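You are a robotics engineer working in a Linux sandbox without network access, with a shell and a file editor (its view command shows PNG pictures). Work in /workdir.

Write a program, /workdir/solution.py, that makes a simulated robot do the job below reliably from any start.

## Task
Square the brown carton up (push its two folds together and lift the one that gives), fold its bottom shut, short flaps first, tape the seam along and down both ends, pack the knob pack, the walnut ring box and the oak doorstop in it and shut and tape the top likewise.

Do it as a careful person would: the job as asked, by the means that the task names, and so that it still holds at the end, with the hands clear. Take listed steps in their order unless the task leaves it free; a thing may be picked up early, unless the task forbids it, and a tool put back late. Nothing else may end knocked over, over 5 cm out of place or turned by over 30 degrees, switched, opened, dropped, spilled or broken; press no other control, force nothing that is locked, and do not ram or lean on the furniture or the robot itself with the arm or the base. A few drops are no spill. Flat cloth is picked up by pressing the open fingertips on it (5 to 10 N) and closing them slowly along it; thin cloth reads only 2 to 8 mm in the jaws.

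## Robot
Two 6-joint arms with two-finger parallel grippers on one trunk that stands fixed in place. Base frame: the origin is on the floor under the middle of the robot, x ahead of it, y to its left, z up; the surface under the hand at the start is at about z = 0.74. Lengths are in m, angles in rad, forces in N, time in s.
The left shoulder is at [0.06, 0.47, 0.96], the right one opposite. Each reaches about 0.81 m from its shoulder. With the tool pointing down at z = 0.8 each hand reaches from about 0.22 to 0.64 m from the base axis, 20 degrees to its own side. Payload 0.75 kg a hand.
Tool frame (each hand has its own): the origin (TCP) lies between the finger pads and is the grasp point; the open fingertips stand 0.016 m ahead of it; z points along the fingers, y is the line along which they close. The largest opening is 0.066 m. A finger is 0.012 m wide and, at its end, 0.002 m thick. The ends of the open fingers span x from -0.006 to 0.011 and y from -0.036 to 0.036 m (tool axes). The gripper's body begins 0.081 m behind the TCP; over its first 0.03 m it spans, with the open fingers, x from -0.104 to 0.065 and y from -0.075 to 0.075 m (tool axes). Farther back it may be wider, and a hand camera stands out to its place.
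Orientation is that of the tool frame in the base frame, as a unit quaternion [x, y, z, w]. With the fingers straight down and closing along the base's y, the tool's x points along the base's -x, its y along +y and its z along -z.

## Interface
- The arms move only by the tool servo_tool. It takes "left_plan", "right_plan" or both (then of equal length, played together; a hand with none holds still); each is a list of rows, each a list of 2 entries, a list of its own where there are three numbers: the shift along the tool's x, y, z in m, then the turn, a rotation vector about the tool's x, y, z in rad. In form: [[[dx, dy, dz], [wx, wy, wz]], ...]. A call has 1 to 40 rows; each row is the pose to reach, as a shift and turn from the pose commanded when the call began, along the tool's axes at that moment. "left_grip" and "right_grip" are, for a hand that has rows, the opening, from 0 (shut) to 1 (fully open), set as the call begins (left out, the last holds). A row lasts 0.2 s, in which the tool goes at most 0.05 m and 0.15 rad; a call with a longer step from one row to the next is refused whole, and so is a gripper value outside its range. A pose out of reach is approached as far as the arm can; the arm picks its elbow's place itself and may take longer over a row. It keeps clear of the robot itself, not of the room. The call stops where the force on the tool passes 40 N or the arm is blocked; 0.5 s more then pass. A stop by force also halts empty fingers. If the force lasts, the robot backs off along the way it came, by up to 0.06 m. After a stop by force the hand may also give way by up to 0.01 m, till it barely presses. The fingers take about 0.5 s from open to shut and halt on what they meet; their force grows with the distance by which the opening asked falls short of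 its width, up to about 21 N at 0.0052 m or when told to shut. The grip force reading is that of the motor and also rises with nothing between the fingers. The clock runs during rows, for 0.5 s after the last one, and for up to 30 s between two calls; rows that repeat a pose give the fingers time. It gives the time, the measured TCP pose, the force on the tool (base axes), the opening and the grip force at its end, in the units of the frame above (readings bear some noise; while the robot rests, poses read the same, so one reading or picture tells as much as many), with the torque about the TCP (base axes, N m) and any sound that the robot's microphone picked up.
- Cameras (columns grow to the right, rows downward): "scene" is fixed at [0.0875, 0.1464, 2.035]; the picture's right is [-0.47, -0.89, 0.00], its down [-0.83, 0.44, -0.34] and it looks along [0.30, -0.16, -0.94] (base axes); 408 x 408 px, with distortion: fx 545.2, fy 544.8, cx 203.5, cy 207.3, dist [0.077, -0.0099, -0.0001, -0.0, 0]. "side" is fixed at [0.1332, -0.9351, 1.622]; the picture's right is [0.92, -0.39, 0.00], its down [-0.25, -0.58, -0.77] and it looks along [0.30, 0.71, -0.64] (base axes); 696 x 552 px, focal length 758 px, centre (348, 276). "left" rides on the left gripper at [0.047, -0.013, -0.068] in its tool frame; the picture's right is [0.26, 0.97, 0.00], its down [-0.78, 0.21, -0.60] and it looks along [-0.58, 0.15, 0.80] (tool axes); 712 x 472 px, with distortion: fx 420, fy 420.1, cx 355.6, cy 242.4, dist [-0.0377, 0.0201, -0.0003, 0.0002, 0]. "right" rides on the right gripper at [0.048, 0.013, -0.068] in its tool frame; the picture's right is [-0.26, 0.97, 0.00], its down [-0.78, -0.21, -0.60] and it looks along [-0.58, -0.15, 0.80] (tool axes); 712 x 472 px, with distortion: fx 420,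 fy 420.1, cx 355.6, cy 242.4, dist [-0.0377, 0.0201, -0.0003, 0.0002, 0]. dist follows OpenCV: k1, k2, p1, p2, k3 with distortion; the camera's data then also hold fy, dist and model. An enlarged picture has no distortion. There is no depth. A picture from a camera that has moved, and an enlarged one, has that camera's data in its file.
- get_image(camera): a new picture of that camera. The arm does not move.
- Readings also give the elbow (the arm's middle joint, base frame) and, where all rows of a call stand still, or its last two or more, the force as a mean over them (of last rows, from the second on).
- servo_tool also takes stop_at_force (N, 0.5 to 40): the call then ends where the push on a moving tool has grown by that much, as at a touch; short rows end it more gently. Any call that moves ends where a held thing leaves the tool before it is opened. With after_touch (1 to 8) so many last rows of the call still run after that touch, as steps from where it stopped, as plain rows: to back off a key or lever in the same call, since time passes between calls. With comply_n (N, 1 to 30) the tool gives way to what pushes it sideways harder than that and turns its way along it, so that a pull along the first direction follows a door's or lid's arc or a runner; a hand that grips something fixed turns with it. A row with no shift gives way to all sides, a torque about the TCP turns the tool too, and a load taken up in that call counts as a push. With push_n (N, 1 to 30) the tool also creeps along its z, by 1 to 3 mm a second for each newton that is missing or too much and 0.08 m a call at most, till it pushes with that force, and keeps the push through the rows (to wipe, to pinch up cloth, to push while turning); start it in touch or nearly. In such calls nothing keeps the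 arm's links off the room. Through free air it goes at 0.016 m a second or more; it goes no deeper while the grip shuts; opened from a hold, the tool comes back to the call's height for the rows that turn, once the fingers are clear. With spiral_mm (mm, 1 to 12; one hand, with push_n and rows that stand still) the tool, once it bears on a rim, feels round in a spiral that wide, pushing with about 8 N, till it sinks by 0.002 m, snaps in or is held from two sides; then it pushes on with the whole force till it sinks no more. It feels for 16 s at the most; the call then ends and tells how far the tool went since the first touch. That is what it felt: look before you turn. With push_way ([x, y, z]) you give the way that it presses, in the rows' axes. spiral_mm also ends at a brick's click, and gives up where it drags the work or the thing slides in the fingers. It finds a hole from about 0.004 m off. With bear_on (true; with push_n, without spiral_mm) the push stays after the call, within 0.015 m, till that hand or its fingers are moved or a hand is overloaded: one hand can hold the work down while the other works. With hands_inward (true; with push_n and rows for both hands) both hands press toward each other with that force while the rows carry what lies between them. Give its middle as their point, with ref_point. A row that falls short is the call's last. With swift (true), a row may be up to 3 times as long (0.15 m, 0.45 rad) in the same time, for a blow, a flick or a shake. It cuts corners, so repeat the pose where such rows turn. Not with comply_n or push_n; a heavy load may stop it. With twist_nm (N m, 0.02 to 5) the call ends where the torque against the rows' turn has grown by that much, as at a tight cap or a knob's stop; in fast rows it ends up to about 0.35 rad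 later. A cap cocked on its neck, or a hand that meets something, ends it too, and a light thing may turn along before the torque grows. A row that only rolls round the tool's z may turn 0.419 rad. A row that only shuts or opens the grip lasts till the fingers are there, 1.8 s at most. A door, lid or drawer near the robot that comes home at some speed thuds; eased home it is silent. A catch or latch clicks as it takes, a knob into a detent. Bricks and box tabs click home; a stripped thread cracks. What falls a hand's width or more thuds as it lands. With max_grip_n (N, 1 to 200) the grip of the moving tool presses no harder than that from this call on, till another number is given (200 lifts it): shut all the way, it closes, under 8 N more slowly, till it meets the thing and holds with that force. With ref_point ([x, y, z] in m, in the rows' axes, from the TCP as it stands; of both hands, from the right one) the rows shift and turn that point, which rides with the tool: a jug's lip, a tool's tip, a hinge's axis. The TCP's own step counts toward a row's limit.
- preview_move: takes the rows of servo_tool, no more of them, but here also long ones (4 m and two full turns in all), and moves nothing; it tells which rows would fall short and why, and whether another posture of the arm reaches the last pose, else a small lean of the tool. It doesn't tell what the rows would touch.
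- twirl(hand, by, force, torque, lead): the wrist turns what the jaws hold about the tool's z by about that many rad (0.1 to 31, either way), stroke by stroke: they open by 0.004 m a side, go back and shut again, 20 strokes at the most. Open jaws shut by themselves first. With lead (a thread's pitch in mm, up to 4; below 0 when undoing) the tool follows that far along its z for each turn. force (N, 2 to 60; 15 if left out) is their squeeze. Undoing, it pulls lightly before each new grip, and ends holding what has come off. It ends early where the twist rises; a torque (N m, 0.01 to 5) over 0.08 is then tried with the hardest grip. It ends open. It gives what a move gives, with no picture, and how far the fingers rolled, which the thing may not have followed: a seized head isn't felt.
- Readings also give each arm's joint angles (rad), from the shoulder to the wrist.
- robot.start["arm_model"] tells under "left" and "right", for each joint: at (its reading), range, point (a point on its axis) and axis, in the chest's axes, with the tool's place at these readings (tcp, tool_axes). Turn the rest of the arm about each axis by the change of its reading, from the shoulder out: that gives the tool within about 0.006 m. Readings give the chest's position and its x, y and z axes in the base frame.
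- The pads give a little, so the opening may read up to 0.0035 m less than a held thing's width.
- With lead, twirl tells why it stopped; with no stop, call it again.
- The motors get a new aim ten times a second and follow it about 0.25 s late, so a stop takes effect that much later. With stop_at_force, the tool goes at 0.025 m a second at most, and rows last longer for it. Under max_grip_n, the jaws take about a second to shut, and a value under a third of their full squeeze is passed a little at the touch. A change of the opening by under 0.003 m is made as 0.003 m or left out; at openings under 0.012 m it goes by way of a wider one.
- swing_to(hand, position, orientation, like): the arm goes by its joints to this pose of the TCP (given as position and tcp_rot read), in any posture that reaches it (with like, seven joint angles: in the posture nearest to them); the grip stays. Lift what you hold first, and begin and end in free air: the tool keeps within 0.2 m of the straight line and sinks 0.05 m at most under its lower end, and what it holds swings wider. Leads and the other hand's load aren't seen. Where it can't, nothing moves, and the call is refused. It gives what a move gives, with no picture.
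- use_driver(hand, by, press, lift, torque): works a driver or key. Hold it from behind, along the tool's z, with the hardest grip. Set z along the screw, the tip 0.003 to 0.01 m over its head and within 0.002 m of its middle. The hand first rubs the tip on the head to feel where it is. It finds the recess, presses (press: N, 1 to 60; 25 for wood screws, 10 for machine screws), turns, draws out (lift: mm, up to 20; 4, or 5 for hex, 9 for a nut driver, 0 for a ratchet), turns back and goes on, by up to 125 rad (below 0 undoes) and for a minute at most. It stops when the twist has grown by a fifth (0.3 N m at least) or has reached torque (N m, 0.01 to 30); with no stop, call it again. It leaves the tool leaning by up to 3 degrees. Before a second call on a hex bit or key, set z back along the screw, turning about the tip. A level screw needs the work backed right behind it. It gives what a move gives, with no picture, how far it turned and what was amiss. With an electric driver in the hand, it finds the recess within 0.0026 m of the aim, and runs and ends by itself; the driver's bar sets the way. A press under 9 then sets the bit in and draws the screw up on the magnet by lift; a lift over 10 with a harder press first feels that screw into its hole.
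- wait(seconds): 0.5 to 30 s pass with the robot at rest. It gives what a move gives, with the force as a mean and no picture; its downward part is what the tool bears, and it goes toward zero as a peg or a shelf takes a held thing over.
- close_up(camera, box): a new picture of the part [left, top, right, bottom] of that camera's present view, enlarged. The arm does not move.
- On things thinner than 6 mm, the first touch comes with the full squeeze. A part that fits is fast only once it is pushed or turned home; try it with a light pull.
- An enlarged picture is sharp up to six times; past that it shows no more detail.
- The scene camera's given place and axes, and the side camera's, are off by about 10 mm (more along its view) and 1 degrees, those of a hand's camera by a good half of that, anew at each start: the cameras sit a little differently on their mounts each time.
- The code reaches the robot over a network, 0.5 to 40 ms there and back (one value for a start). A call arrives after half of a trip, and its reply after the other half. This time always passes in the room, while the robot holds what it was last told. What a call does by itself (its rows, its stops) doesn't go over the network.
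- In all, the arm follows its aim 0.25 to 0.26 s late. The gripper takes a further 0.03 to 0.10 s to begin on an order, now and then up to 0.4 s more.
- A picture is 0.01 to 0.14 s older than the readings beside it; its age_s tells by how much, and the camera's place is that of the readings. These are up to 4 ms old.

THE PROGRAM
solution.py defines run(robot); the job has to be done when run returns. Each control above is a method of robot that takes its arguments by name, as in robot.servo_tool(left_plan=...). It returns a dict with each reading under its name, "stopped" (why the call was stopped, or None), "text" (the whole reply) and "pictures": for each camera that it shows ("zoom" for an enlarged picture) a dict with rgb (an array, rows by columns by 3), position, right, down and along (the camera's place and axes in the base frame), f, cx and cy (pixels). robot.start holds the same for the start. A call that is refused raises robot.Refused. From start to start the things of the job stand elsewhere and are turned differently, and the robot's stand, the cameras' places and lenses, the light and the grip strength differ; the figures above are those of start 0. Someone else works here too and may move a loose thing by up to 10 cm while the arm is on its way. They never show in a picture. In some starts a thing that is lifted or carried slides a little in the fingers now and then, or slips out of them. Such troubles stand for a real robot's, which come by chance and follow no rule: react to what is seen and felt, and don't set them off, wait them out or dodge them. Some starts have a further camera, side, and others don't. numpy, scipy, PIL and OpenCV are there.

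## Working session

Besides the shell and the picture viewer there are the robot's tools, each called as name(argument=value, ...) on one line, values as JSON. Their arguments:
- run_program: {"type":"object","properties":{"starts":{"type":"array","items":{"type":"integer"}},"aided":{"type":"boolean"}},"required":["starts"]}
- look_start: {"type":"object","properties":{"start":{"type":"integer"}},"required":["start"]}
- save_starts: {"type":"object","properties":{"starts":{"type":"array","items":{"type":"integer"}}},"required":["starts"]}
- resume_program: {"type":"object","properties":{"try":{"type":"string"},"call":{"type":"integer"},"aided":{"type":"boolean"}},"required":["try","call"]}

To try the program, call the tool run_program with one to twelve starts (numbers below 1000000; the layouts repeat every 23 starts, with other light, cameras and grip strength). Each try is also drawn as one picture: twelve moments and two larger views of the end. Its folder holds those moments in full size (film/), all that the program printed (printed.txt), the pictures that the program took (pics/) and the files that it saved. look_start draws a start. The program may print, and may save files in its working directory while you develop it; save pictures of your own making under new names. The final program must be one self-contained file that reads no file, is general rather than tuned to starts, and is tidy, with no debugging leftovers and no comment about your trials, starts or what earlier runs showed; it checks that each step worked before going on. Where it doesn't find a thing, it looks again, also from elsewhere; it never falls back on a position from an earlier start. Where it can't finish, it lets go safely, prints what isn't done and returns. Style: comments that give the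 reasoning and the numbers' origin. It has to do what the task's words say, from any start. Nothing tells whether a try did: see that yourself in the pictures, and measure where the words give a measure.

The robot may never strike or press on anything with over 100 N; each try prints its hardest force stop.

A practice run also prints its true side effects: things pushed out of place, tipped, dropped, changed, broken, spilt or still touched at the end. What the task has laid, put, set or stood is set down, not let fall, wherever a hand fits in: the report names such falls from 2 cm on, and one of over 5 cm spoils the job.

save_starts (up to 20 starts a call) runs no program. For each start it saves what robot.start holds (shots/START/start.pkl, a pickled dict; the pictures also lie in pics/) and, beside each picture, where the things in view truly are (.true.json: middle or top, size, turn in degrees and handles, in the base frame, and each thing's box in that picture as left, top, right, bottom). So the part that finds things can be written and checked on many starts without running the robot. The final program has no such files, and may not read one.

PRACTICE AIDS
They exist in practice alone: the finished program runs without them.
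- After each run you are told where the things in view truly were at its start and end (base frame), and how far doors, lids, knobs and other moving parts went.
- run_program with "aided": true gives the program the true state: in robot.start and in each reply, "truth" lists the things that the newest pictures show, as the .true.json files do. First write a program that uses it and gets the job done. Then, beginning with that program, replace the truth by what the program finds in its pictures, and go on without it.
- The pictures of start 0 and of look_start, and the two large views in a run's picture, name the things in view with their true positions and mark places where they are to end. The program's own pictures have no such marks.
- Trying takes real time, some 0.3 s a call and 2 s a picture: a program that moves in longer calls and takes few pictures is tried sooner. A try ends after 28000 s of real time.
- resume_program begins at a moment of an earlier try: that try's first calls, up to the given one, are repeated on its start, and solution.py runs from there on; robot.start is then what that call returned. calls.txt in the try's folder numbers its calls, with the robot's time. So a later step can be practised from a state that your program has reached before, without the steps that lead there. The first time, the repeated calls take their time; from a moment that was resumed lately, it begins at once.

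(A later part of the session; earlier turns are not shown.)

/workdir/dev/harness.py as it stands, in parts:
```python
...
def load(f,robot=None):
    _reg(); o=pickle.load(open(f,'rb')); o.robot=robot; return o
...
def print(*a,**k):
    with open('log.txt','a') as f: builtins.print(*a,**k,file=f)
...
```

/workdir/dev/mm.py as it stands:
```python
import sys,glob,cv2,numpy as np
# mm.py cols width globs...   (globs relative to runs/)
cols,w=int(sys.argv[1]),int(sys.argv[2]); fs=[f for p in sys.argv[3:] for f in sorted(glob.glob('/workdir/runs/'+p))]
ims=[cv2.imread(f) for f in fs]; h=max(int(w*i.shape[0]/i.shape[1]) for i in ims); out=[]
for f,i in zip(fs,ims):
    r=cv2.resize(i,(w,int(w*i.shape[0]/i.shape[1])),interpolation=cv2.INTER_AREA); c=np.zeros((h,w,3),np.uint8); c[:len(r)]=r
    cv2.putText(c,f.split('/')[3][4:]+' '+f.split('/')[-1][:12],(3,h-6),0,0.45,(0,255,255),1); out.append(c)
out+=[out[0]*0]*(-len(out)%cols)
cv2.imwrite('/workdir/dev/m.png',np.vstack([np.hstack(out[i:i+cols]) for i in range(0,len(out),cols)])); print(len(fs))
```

View /workdir/dev/m.png

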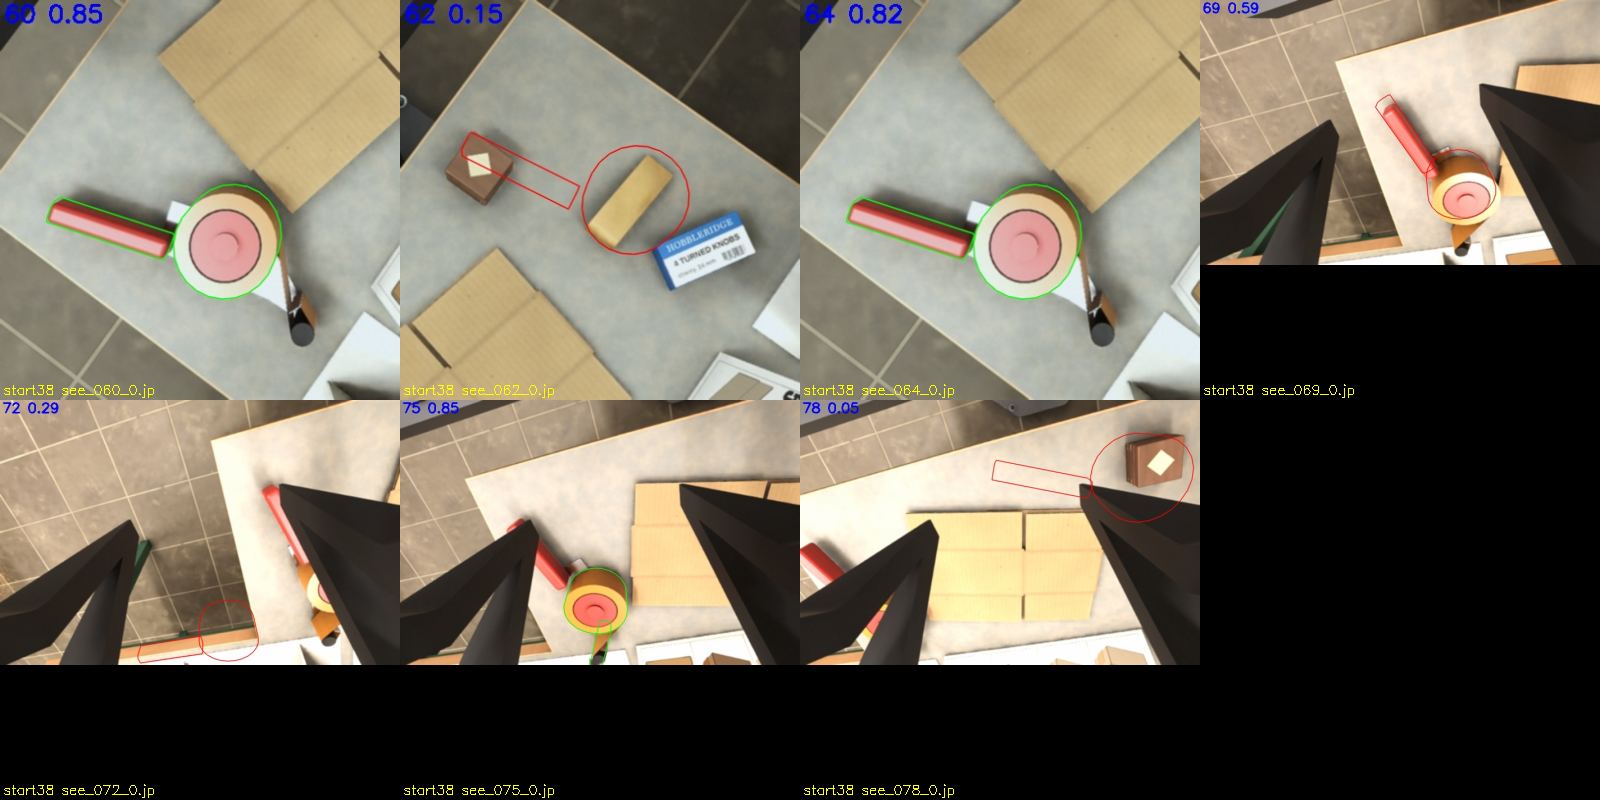

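```bash
cd /workdir; python3 dev/mm.py 3 500 '096_start39/tape_0417_*.jpg' '096_start40/tape_0500_*.jpg' '096_start28/tape_0782_*.jpg' ; for s in 39 40 28 32 34; do echo "# $s"; grep -E "hold seat.*0.022|roll|tape [01]" runs/096_start$s/log.txt | sed -E 's/^([0-9]+) roll (\[[^]]*\]) : ([-0-9]+ [-0-9]+) [0-9]+ ([-0-9]+ [0-9]+).*\| l (.*) w.*\| r (.*) w.*/\1 \2 \3 \4 | \6/' | cut -c1-80 | awk -v s=$s '(s==28 && $1>700 && $1<790) || (s!=28 && NR<=17)'; done
```

```text
9
# 39
355 hold seat [ 3  0  4  0 -5  1] 0.68 ['0.066', '0.022']
357 [135   5 -62] 325 -80 -33 90 | -4 -2 5
358 [125 -30 -62] 325 -80 -33 90 | -1 -4 1
359 [ 80 -30 -62] 324 -80 -33 90 | -19 27 15
362 [ 80 -14 -62] 324 -80 -33 90 | -22 23 3
363 [ 90 -10 -62] 324 -80 -33 90 | -14 9 -20
366 [112  24 -50] 324 -80 -33 90 | -5 -3 5
368 [ 85  26 -35] 325 -80 -33 90 | -5 -4 2
369 [ 50  -5 -15] 325 -80 -33 90 | -11 1 -19
377 [-20  -5   0] 324 -81 -33 90 | 2 -8 -21
378 [-78  -5  25] 324 -81 -33 90 | -1 0 -21
385 [-122   -3   48] 324 -81 -33 90 | 5 -6 -9
389 [-122  -12   76] 324 -81 -33 90 | -1 -5 5
390 [-68 -38  76] 331 -98 -27 90 | 35 -11 -18
391 [-160  -20   45] 331 -98 -27 90 | 6 -12 -2
393 [-60 110   0] 331 -98 -27 90 | -4 -18 -3
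401 hold seat [ 2  1  2 -3  3 -1] 0.90 ['0.066', '0.022']
# 40
437 hold seat [ 4  0  1 -1 -6  0] 0.84 ['0.065', '0.022']
442 [135   5 -62] 310 -99 -36 90 | -2 -1 7
444 [125 -30 -62] 310 -99 -36 90 | -1 -1 2
445 [ 80 -30 -62] 310 -99 -36 90 | -19 24 2
447 [ 80 -14 -62] 310 -99 -36 90 | -18 19 4
448 [ 90 -10 -62] 310 -99 -36 90 | -11 10 -11
451 [112  24 -50] 310 -99 -36 90 | -5 -2 6
453 [ 85  26 -35] 310 -99 -36 90 | -6 -4 1
454 [ 50  -5 -15] 310 -99 -36 90 | -12 2 -17
462 [-20  -5   0] 311 -97 -36 90 | 5 -5 -19
463 [-78  -5  25] 311 -96 -36 90 | -4 -2 -18
470 [-122   -3   48] 311 -96 -36 90 | 4 -10 -8
473 [-122  -12   76] 311 -96 -36 90 | -2 -7 1
474 [-68 -38  76] 319 -102 -35 90 | 25 -13 1
475 [-160  -20   45] 319 -102 -35 90 | 1 -9 17
477 [-60 110   0] 319 -102 -35 90 | -9 -15 11
486 hold seat [  2   1   6  -1 -11  -2] 0.72 ['0.066', '0.022']
# 28
721 hold seat [ 1  0  3  0 -3  0] 0.75 ['0.066', '0.022']
723 [135   5 -62] 322 -93 144 90 | -3 -2 3
727 [125 -30 -62] 322 -93 144 90 | -3 -2 4
728 [ 80 -30 -62] 322 -93 144 90 | -21 23 2
730 [ 80 -14 -62] 322 -93 144 90 | -18 20 0
731 [ 90 -10 -62] 322 -93 144 90 | -11 13 -5
735 [112  24 -50] 322 -93 144 90 | -5 -2 6
737 [ 85  26 -35] 322 -93 144 90 | -7 -5 6
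738 [ 50  -5 -15] 322 -93 144 90 | -17 3 -14
746 [-20  -5   0] 322 -93 144 90 | -15 6 -19
747 [-78  -5  25] 322 -93 144 90 | 27 -15 -5
753 [-122   -3   48] 322 -94 144 90 | -1 -9 -3
757 [-122  -12   66] 322 -94 144 90 | -2 -6 7
758 [-68 -38  66] 322 -94 144 90 | 24 -13 -18
759 [-160  -20   45] 322 -94 144 90 | 2 -10 5
761 [-60 110   0] 322 -94 144 90 | -3 -17 0
769 hold seat [ -1  -1  -2   1 -11   2] 0.76 ['0.066', '0.022']
782 tape 0.07 [10. 10.]
# 32
351 hold seat [ 7  0  0  0 -5 -1] 0.71 ['0.065', '0.022']
354 [135   5 -62] 321 -84 -35 90 | -4 -1 3
356 [125 -30 -62] 321 -84 -35 90 | -3 -3 2
357 [ 80 -30 -62] 321 -84 -35 90 | -19 24 14
359 [ 80 -14 -62] 321 -84 -35 90 | -20 18 6
360 [ 90 -10 -62] 321 -84 -35 90 | -13 9 -13
365 [112  24 -50] 321 -84 -35 90 | -2 -2 4
371 [ 85  26 -35] 321 -84 -35 90 | -3 -4 1
372 [ 50  -5 -15] 321 -84 -35 90 | -21 8 -15
380 [-20  -5   0] 320 -85 -35 90 | 9 -9 -16
381 [-78  -5  25] 320 -85 -35 90 | -1 2 -17
387 [-122   -3   48] 320 -85 -35 90 | 9 -8 1
392 [-122  -12   76] 320 -85 -35 90 | -2 -6 4
393 [-68 -38  76] 322 -93 -32 90 | 26 -10 -12
394 [-160  -20   45] 322 -93 -32 90 | 0 -9 2
396 [-60 110   0] 322 -93 -32 90 | -8 -14 -3
404 hold seat [ 0  0 -4 -2 -7  1] 0.75 ['0.066', '0.022']
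# 34
339 hold seat [ 4  1 -1  0  0 -1] 0.77 ['0.065', '0.022']
342 [135   5 -62] 322 -84 -33 90 | -3 -3 3
343 [125 -30 -62] 322 -84 -33 90 | -3 -1 3
344 [ 80 -30 -62] 322 -84 -33 90 | -19 25 13
347 [ 80 -14 -62] 322 -84 -33 90 | -21 21 4
348 [ 90 -10 -62] 322 -84 -33 90 | -16 11 -14
352 [112  24 -50] 322 -84 -33 90 | -5 -3 7
354 [ 85  26 -35] 322 -84 -33 90 | -6 -5 3
355 [ 50  -5 -15] 322 -84 -33 90 | -14 3 -18
363 [-20  -5   0] 321 -85 -33 90 | 4 -8 -19
364 [-78  -5  25] 321 -85 -33 90 | -1 -2 -21
371 [-122   -3   48] 321 -85 -33 90 | 2 -7 -9
375 [-122  -12   76] 321 -85 -33 90 | -3 -5 6
376 [-68 -38  76] 325 -95 -30 90 | 27 -10 -15
377 [-160  -20   45] 325 -95 -30 90 | 5 -11 7
379 [-60 110   0] 325 -95 -30 90 | -4 -18 4
387 hold seat [-2  1  0  1 -4  3] 0.75 ['0.066', '0.022']
```

View /workdir/dev/m.png

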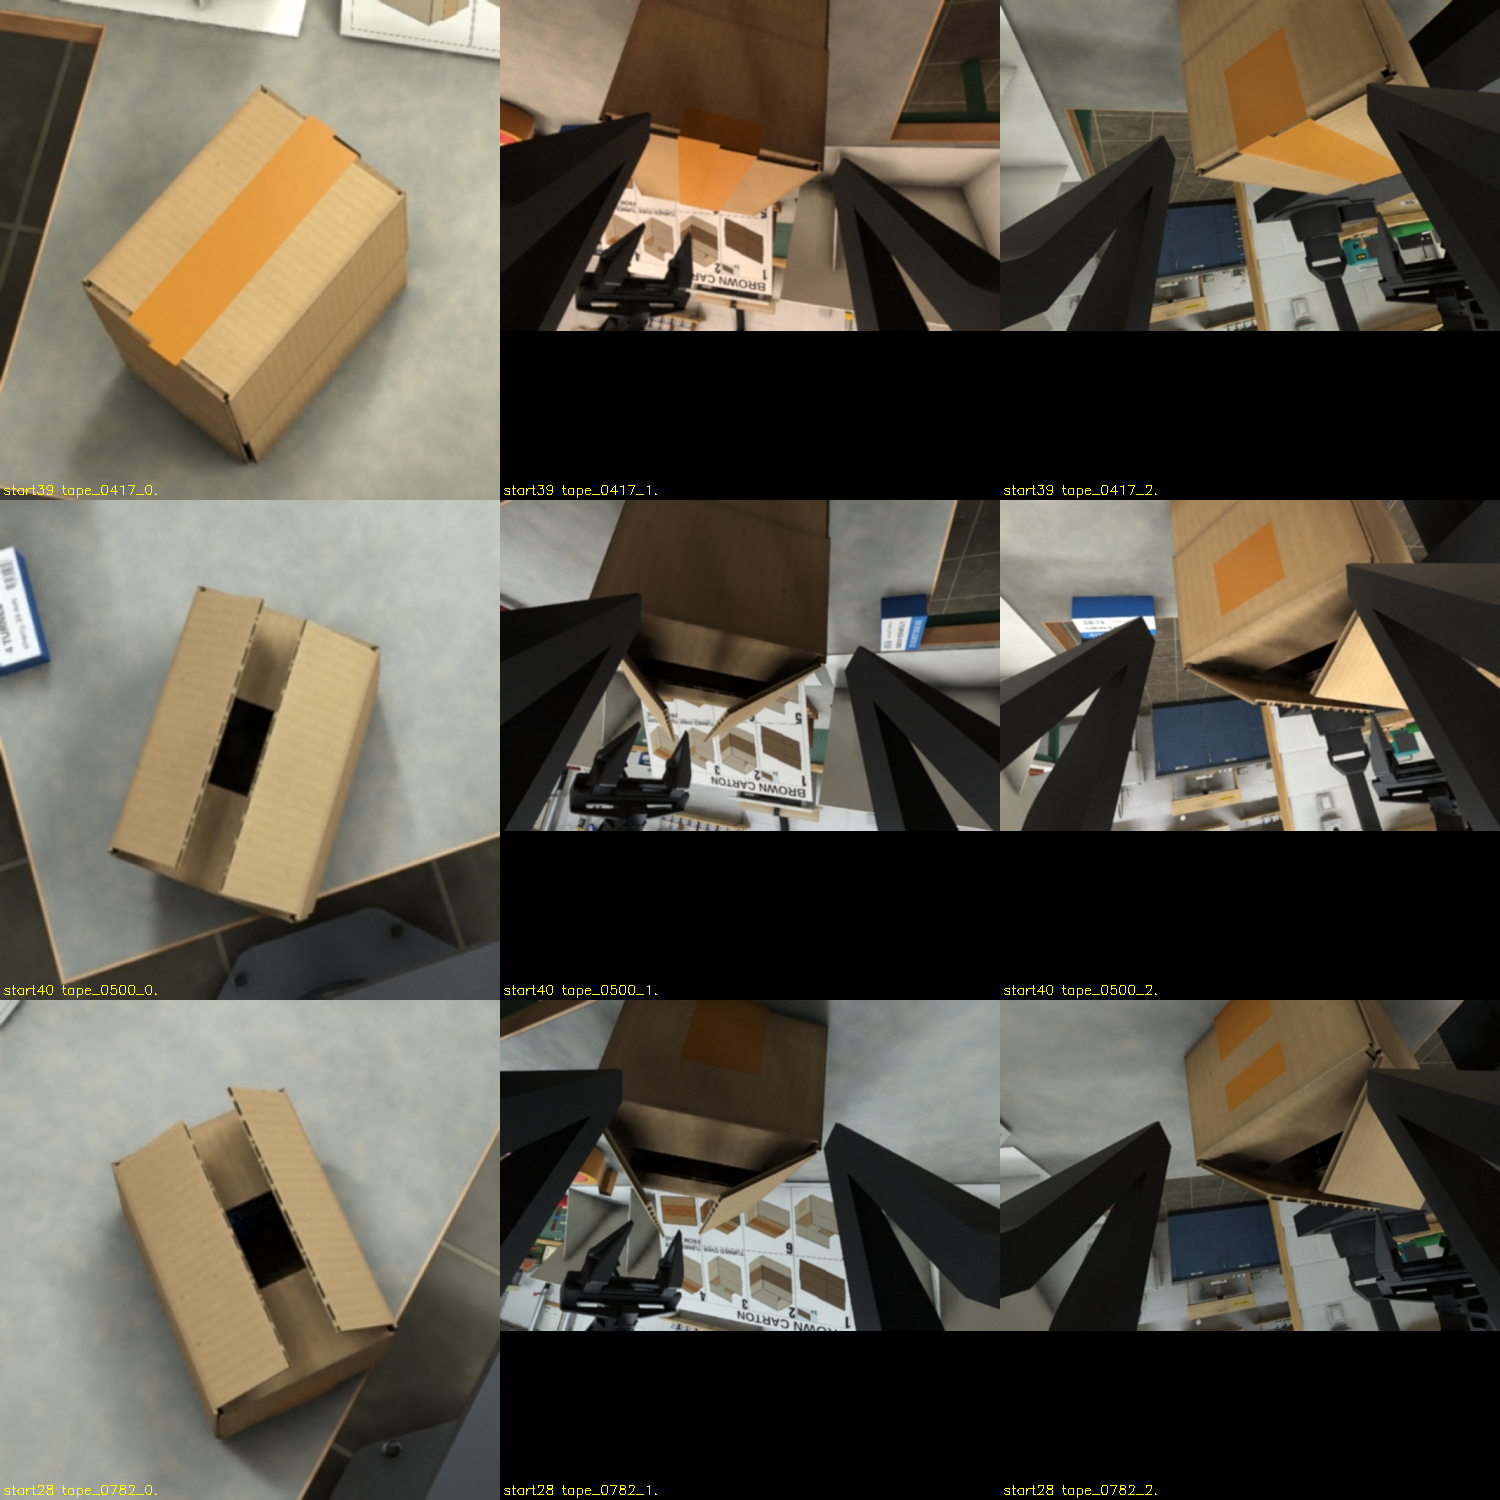

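```bash
cd /workdir; awk '$1>=425 && $1<=478' runs/096_start40/log.txt | grep -E "roll|held|shut" | cut -c1-140; awk '$1>=444 && $1<=464' runs/096_start40/trace.txt | cut -c1-170;  awk '$1>=735 && $1<=748' runs/096_start28/log.txt | grep roll | cut -c1-140
```

```text
442 roll [135   5 -62] : 310 -99 854 -36 90 W 89.0 bb89 fb91 lb100 rb97 ft3 | l 1 -1 0 w65 | r -2 -1 7 w22
444 roll [125 -30 -62] : 310 -99 854 -36 90 W 89.0 bb89 fb91 lb100 rb97 ft3 | l 1 -1 0 w65 | r -1 -1 2 w22
445 roll [ 80 -30 -62] : 310 -99 854 -36 90 W 89.0 bb89 fb91 lb100 rb97 ft3 | l 1 -1 0 w65 | r -19 24 2 w22
447 roll [ 80 -14 -62] : 310 -99 854 -36 90 W 89.0 bb89 fb91 lb100 rb97 ft4 | l 1 0 0 w65 | r -18 19 4 w23
448 roll [ 90 -10 -62] : 310 -99 854 -36 90 W 89.0 bb89 fb91 lb100 rb97 ft4 | l 1 0 0 w65 | r -11 10 -11 w23
451 roll [112  24 -50] : 310 -99 854 -36 90 W 89.0 bb89 fb91 lb100 rb97 ft4 | l 1 0 0 w66 | r -5 -2 6 w23
453 roll [ 85  26 -35] : 310 -99 854 -36 90 W 89.0 bb89 fb91 lb100 rb97 ft4 | l 1 0 0 w66 | r -6 -4 1 w22
454 roll [ 50  -5 -15] : 310 -99 854 -36 90 W 89.0 bb91 fb91 lb106 rb101 ft3 | l 0 0 1 w65 | r -12 2 -17 w22
462 roll [-20  -5   0] : 311 -97 854 -36 90 W 89.1 bb90 fb47 lb90 rb90 | l 2 0 -1 w66 | r 5 -5 -19 w22
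463 roll [-78  -5  25] : 311 -96 854 -36 90 W 89.1 bb90 fb47 lb90 rb90 | l 2 0 -1 w66 | r -4 -2 -18 w22
470 roll [-122   -3   48] : 311 -96 854 -36 90 W 89.1 bb91 fb47 lb97 rb100 | l 3 1 0 w66 | r 4 -10 -8 w22
473 roll [-122  -12   76] : 311 -96 854 -36 90 W 89.1 bb91 fb47 lb97 rb100 | l 3 1 0 w66 | r -2 -7 1 w22
474 roll [-68 -38  76] : 319 -102 854 -35 90 W 89.1 bb91 fb47 lb97 rb100 | l 3 1 0 w66 | r 25 -13 1 w23
475 roll [-160  -20   45] : 319 -102 854 -35 90 W 89.1 bb91 fb47 lb97 rb100 | l 3 1 0 w66 | r 1 -9 17 w23
477 roll [-60 110   0] : 319 -102 854 -35 90 W 89.1 bb91 fb47 lb97 rb100 | l 3 1 0 w66 | r -9 -15 11 w22
444 servo catch_up<settle r [612 -205 929] c[3 5 30] F[-5 0 -5] w22
445 servo roll<lay_tape r [595 -204 929] c[-15 31 31] F[16 -3 -5] w22 [gun [556 -200 888] 143 t87]
446 servo settle<roll r [593 -200 938] c[-13 27 37] F[6 -3 -8] w23
447 servo catch_up<settle r [593 -199 943] c[-13 26 39] F[6 -4 -8] w23
448 servo roll<lay_tape r [594 -195 962] c[-7 17 25] F[-1 -3 -4] w23 [gun [558 -193 919] 145 t88]
449 servo settle<roll r [594 -187 1018] c[-2 4 39] F[3 0 -7] w23 [gun [564 -188 970] 142 t87]
450 servo catch_up<settle r [594 -187 1019] c[-3 4 35] F[11 2 -4] w23
451 servo catch_up<settle r [593 -187 1016] c[-3 4 35] F[12 3 -4] w23
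452 close zoom<close_view
453 servo settle<roll r [544 -157 1061] c[-5 1 30] F[8 2 -3] w22 [gun [525 -165 1010] 141 t89]
454 servo roll<lay_tape r [479 -109 1087] c[-11 7 11] F[6 1 4] w22 [gun [471 -123 1034] 134 t92]
455 servo settle<hold_down l [340 -38 909] c[-4 -7 27] F[0 0 -2] w66
456 servo catch_up<settle l [339 -40 930] c[-3 -5 24] F[-1 0 -2] w66
457 servo hold_down<lay_tape l [373 7 934] c[0 -3 21] F[2 -1 -1] w66
458 servo press<hold_down l [373 9 907] c[-4 3 -16] F[1 -1 14] w66
459 servo press<hold_down l [374 9 907] c[-5 4 -20] F[2 -2 16] w66
460 servo press<hold_down l [374 7 906] c[-6 5 -25] F[3 -1 17] w66
461 servo press<hold_down l [375 6 906] c[-7 7 -30] F[2 -1 21] w66
462 servo roll<lay_tape r [368 -31 1103] c[-3 2 10] F[0 -3 -1] w22 [gun [373 -54 1056] 69 t92]
463 servo roll<lay_tape r [264 50 1098] c[-4 3 11] F[0 -7 -2] w22 [gun [284 16 1065] -34 t91]
464 servo settle<hold_down l [375 11 928] c[-2 -7 26] F[0 0 -3] w66
735 roll [112  24 -50] : 322 -93 790 144 90 W 87.0 bb90 fb90 rb90 bt86 ft90 lt90 rt90 | l 7 7 2 w66 | r -5 -2 6 w23
737 roll [ 85  26 -35] : 322 -93 790 144 90 W 87.0 bb90 fb90 rb90 bt86 ft90 lt90 rt90 | l 7 7 2 w66 | r -7 -5 6 w22
738 roll [ 50  -5 -15] : 322 -93 790 144 90 W 87.0 bb90 fb90 rb90 bt90 ft90 lt90 rt90 | l 8 7 2 w65 | r -17 3 -14 w22
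746 roll [-20  -5   0] : 322 -93 790 144 90 W 87.0 bb90 fb90 rb90 bt90 ft42 lt90 rt90 | l 11 6 2 w66 | r -15 6 -19 w23
747 roll [-78  -5  25] : 322 -93 790 144 90 W 87.0 bb90 fb90 rb90 bt90 ft41 lt90 rt90 | l 10 7 2 w66 | r 27 -15 -5 w22
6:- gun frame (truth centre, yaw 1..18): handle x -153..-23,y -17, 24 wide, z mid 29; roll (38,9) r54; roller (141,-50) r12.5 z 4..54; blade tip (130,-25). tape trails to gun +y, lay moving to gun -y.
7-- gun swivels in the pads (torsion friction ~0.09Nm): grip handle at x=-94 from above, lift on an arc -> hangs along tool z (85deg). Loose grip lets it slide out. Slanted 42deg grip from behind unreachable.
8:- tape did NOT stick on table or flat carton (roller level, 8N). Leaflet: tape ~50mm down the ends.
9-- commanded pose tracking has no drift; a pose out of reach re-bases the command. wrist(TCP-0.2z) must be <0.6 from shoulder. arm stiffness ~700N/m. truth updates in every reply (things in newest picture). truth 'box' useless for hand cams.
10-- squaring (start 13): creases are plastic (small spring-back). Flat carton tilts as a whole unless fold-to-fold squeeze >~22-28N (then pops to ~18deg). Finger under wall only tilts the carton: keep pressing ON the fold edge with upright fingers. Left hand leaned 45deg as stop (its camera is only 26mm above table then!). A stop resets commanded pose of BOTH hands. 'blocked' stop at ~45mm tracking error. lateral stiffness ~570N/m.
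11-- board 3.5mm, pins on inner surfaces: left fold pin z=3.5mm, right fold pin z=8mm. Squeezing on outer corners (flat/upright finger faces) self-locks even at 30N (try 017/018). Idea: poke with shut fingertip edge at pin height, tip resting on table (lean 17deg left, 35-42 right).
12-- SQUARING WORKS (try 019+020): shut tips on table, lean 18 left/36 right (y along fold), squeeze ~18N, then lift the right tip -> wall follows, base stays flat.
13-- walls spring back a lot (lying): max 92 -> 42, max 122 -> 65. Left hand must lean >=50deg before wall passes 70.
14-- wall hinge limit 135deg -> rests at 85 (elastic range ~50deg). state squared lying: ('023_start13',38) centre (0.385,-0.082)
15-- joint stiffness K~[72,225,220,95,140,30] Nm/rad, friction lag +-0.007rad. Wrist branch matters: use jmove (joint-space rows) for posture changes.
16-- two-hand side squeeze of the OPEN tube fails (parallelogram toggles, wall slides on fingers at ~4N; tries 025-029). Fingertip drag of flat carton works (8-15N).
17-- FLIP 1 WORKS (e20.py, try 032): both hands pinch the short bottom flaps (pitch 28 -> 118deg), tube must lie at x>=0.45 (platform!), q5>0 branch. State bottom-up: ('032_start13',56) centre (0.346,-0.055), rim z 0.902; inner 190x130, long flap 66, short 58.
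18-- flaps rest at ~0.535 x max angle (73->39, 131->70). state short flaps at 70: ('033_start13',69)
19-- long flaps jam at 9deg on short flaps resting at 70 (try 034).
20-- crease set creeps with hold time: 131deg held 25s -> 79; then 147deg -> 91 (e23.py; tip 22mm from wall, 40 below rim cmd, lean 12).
--
```

```bash
cd /workdir; python3 - <<'E'
import json,glob
f=sorted(glob.glob('shots/8/pics/*scene.true.json'))[0]
T=json.load(open(f)); T=T if isinstance(T,list) else T.get('things',T)
for t in T:
    if 'gun' in t['name'] or t['name']=='brown carton': print(t)
E
ls runs/096_start28/pics | tail -3; sed -n 718,724p runs/096_start28/calls.txt | cut -c1-200; cat dev/near.py
```

```text
{'name': 'brown carton', 'centre': [0.353, -0.218, 0.742], 'size': [0.19, 0.096, 0.004], 'yaw': -78.0, 'tilt': 0, 'foot_top_z': [0.74, 0.743]}
{'name': 'red tape gun', 'centre': [0.426, -0.504, 0.769], 'size': [0.307, 0.125, 0.058], 'yaw': 10.0, 'tilt': 0, 'foot_top_z': [0.74, 0.798], 'handles': [[0.337, -0.538, 0.769]], 'box': [332, 144, 399, 282]}
969_zoom.png
971_zoom.json
971_zoom.png
718 1317.1 s servo_tool
719 1319.6 s servo_tool
720 1319.6 s get_image
721 1319.6 s close_up
722 1323.2 s servo_tool
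723 1324.1 s servo_tool
724 1325.6 s servo_tool
import sys,re,glob,numpy as np
u=np.array([.809,-.588,0])
for d in sorted(sum((glob.glob(f'/workdir/runs/{p}*') for p in sys.argv[1:]),[])):
    T={};G={};g=None
    for l in open(d+'/trace.txt'):
        n=int(l.split()[0]); m=re.search(r' r \[(.*?)\] c\[(.*?)\] F\[(.*?)\] w(\d+)',l); mg=re.search(r'\[gun \[(.*?)\] (-?\d+) t(\d+)',l)
        if m: T[n]=[np.array(x.split(),float) for x in m.groups()]
        if mg and m: g=np.array(mg[1].split(),float)-T[n][0]
        G[n]=g
    L=open(d+'/log.txt').read().splitlines(); out=None
    for l in L:
        if ' hold seat' in l and "'0.02" in l[-12:]: seat=l.split('seat')[1].split(']')[0].split('[')[1].split()
        m=re.match(r'(\d+) roll \[ *-75 +-45 +\d+\] : (-?\d+) (-?\d+) (\d+)',l)
        if m:
            n=int(m[1]); a,b=T[n-1],T[n]
            out=f"{d[-11:]:>11} {'B' if int(m[4])>820 else 'T'} sw{seat[4]:>3} adv{(b[0]-a[0])@u:3.0f} dz{(b[0]-a[0])[2]:4.0f} lead{(b[1]-a[1])@u:3.0f} F{(b[2]-a[2])@u:4.0f} Fz{(b[2]-a[2])[2]:3.0f} w{b[3][0]:.0f} drop{(G[n]-G[n-1])[2]:3.0f}"
        if re.match(r'\d+ tape ',l) and out: print(out,l.split('tape')[1][6:]); out=None
```

```bash
cd /workdir; ls; wc -l src/*.py
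```

```text
__pycache__
dev
pics
runs
shots
solution.py
src
start0
   452 src/a_core.py
   168 src/b_view.py
   137 src/c_cal.py
   132 src/d_things.py
   120 src/e_look.py
   230 src/f_items.py
   159 src/g_square.py
   182 src/h_flip.py
   109 src/i_flaps.py
   245 src/j_tape.py
    72 src/k_pack.py
    68 src/z_job.py
  2074 total
```

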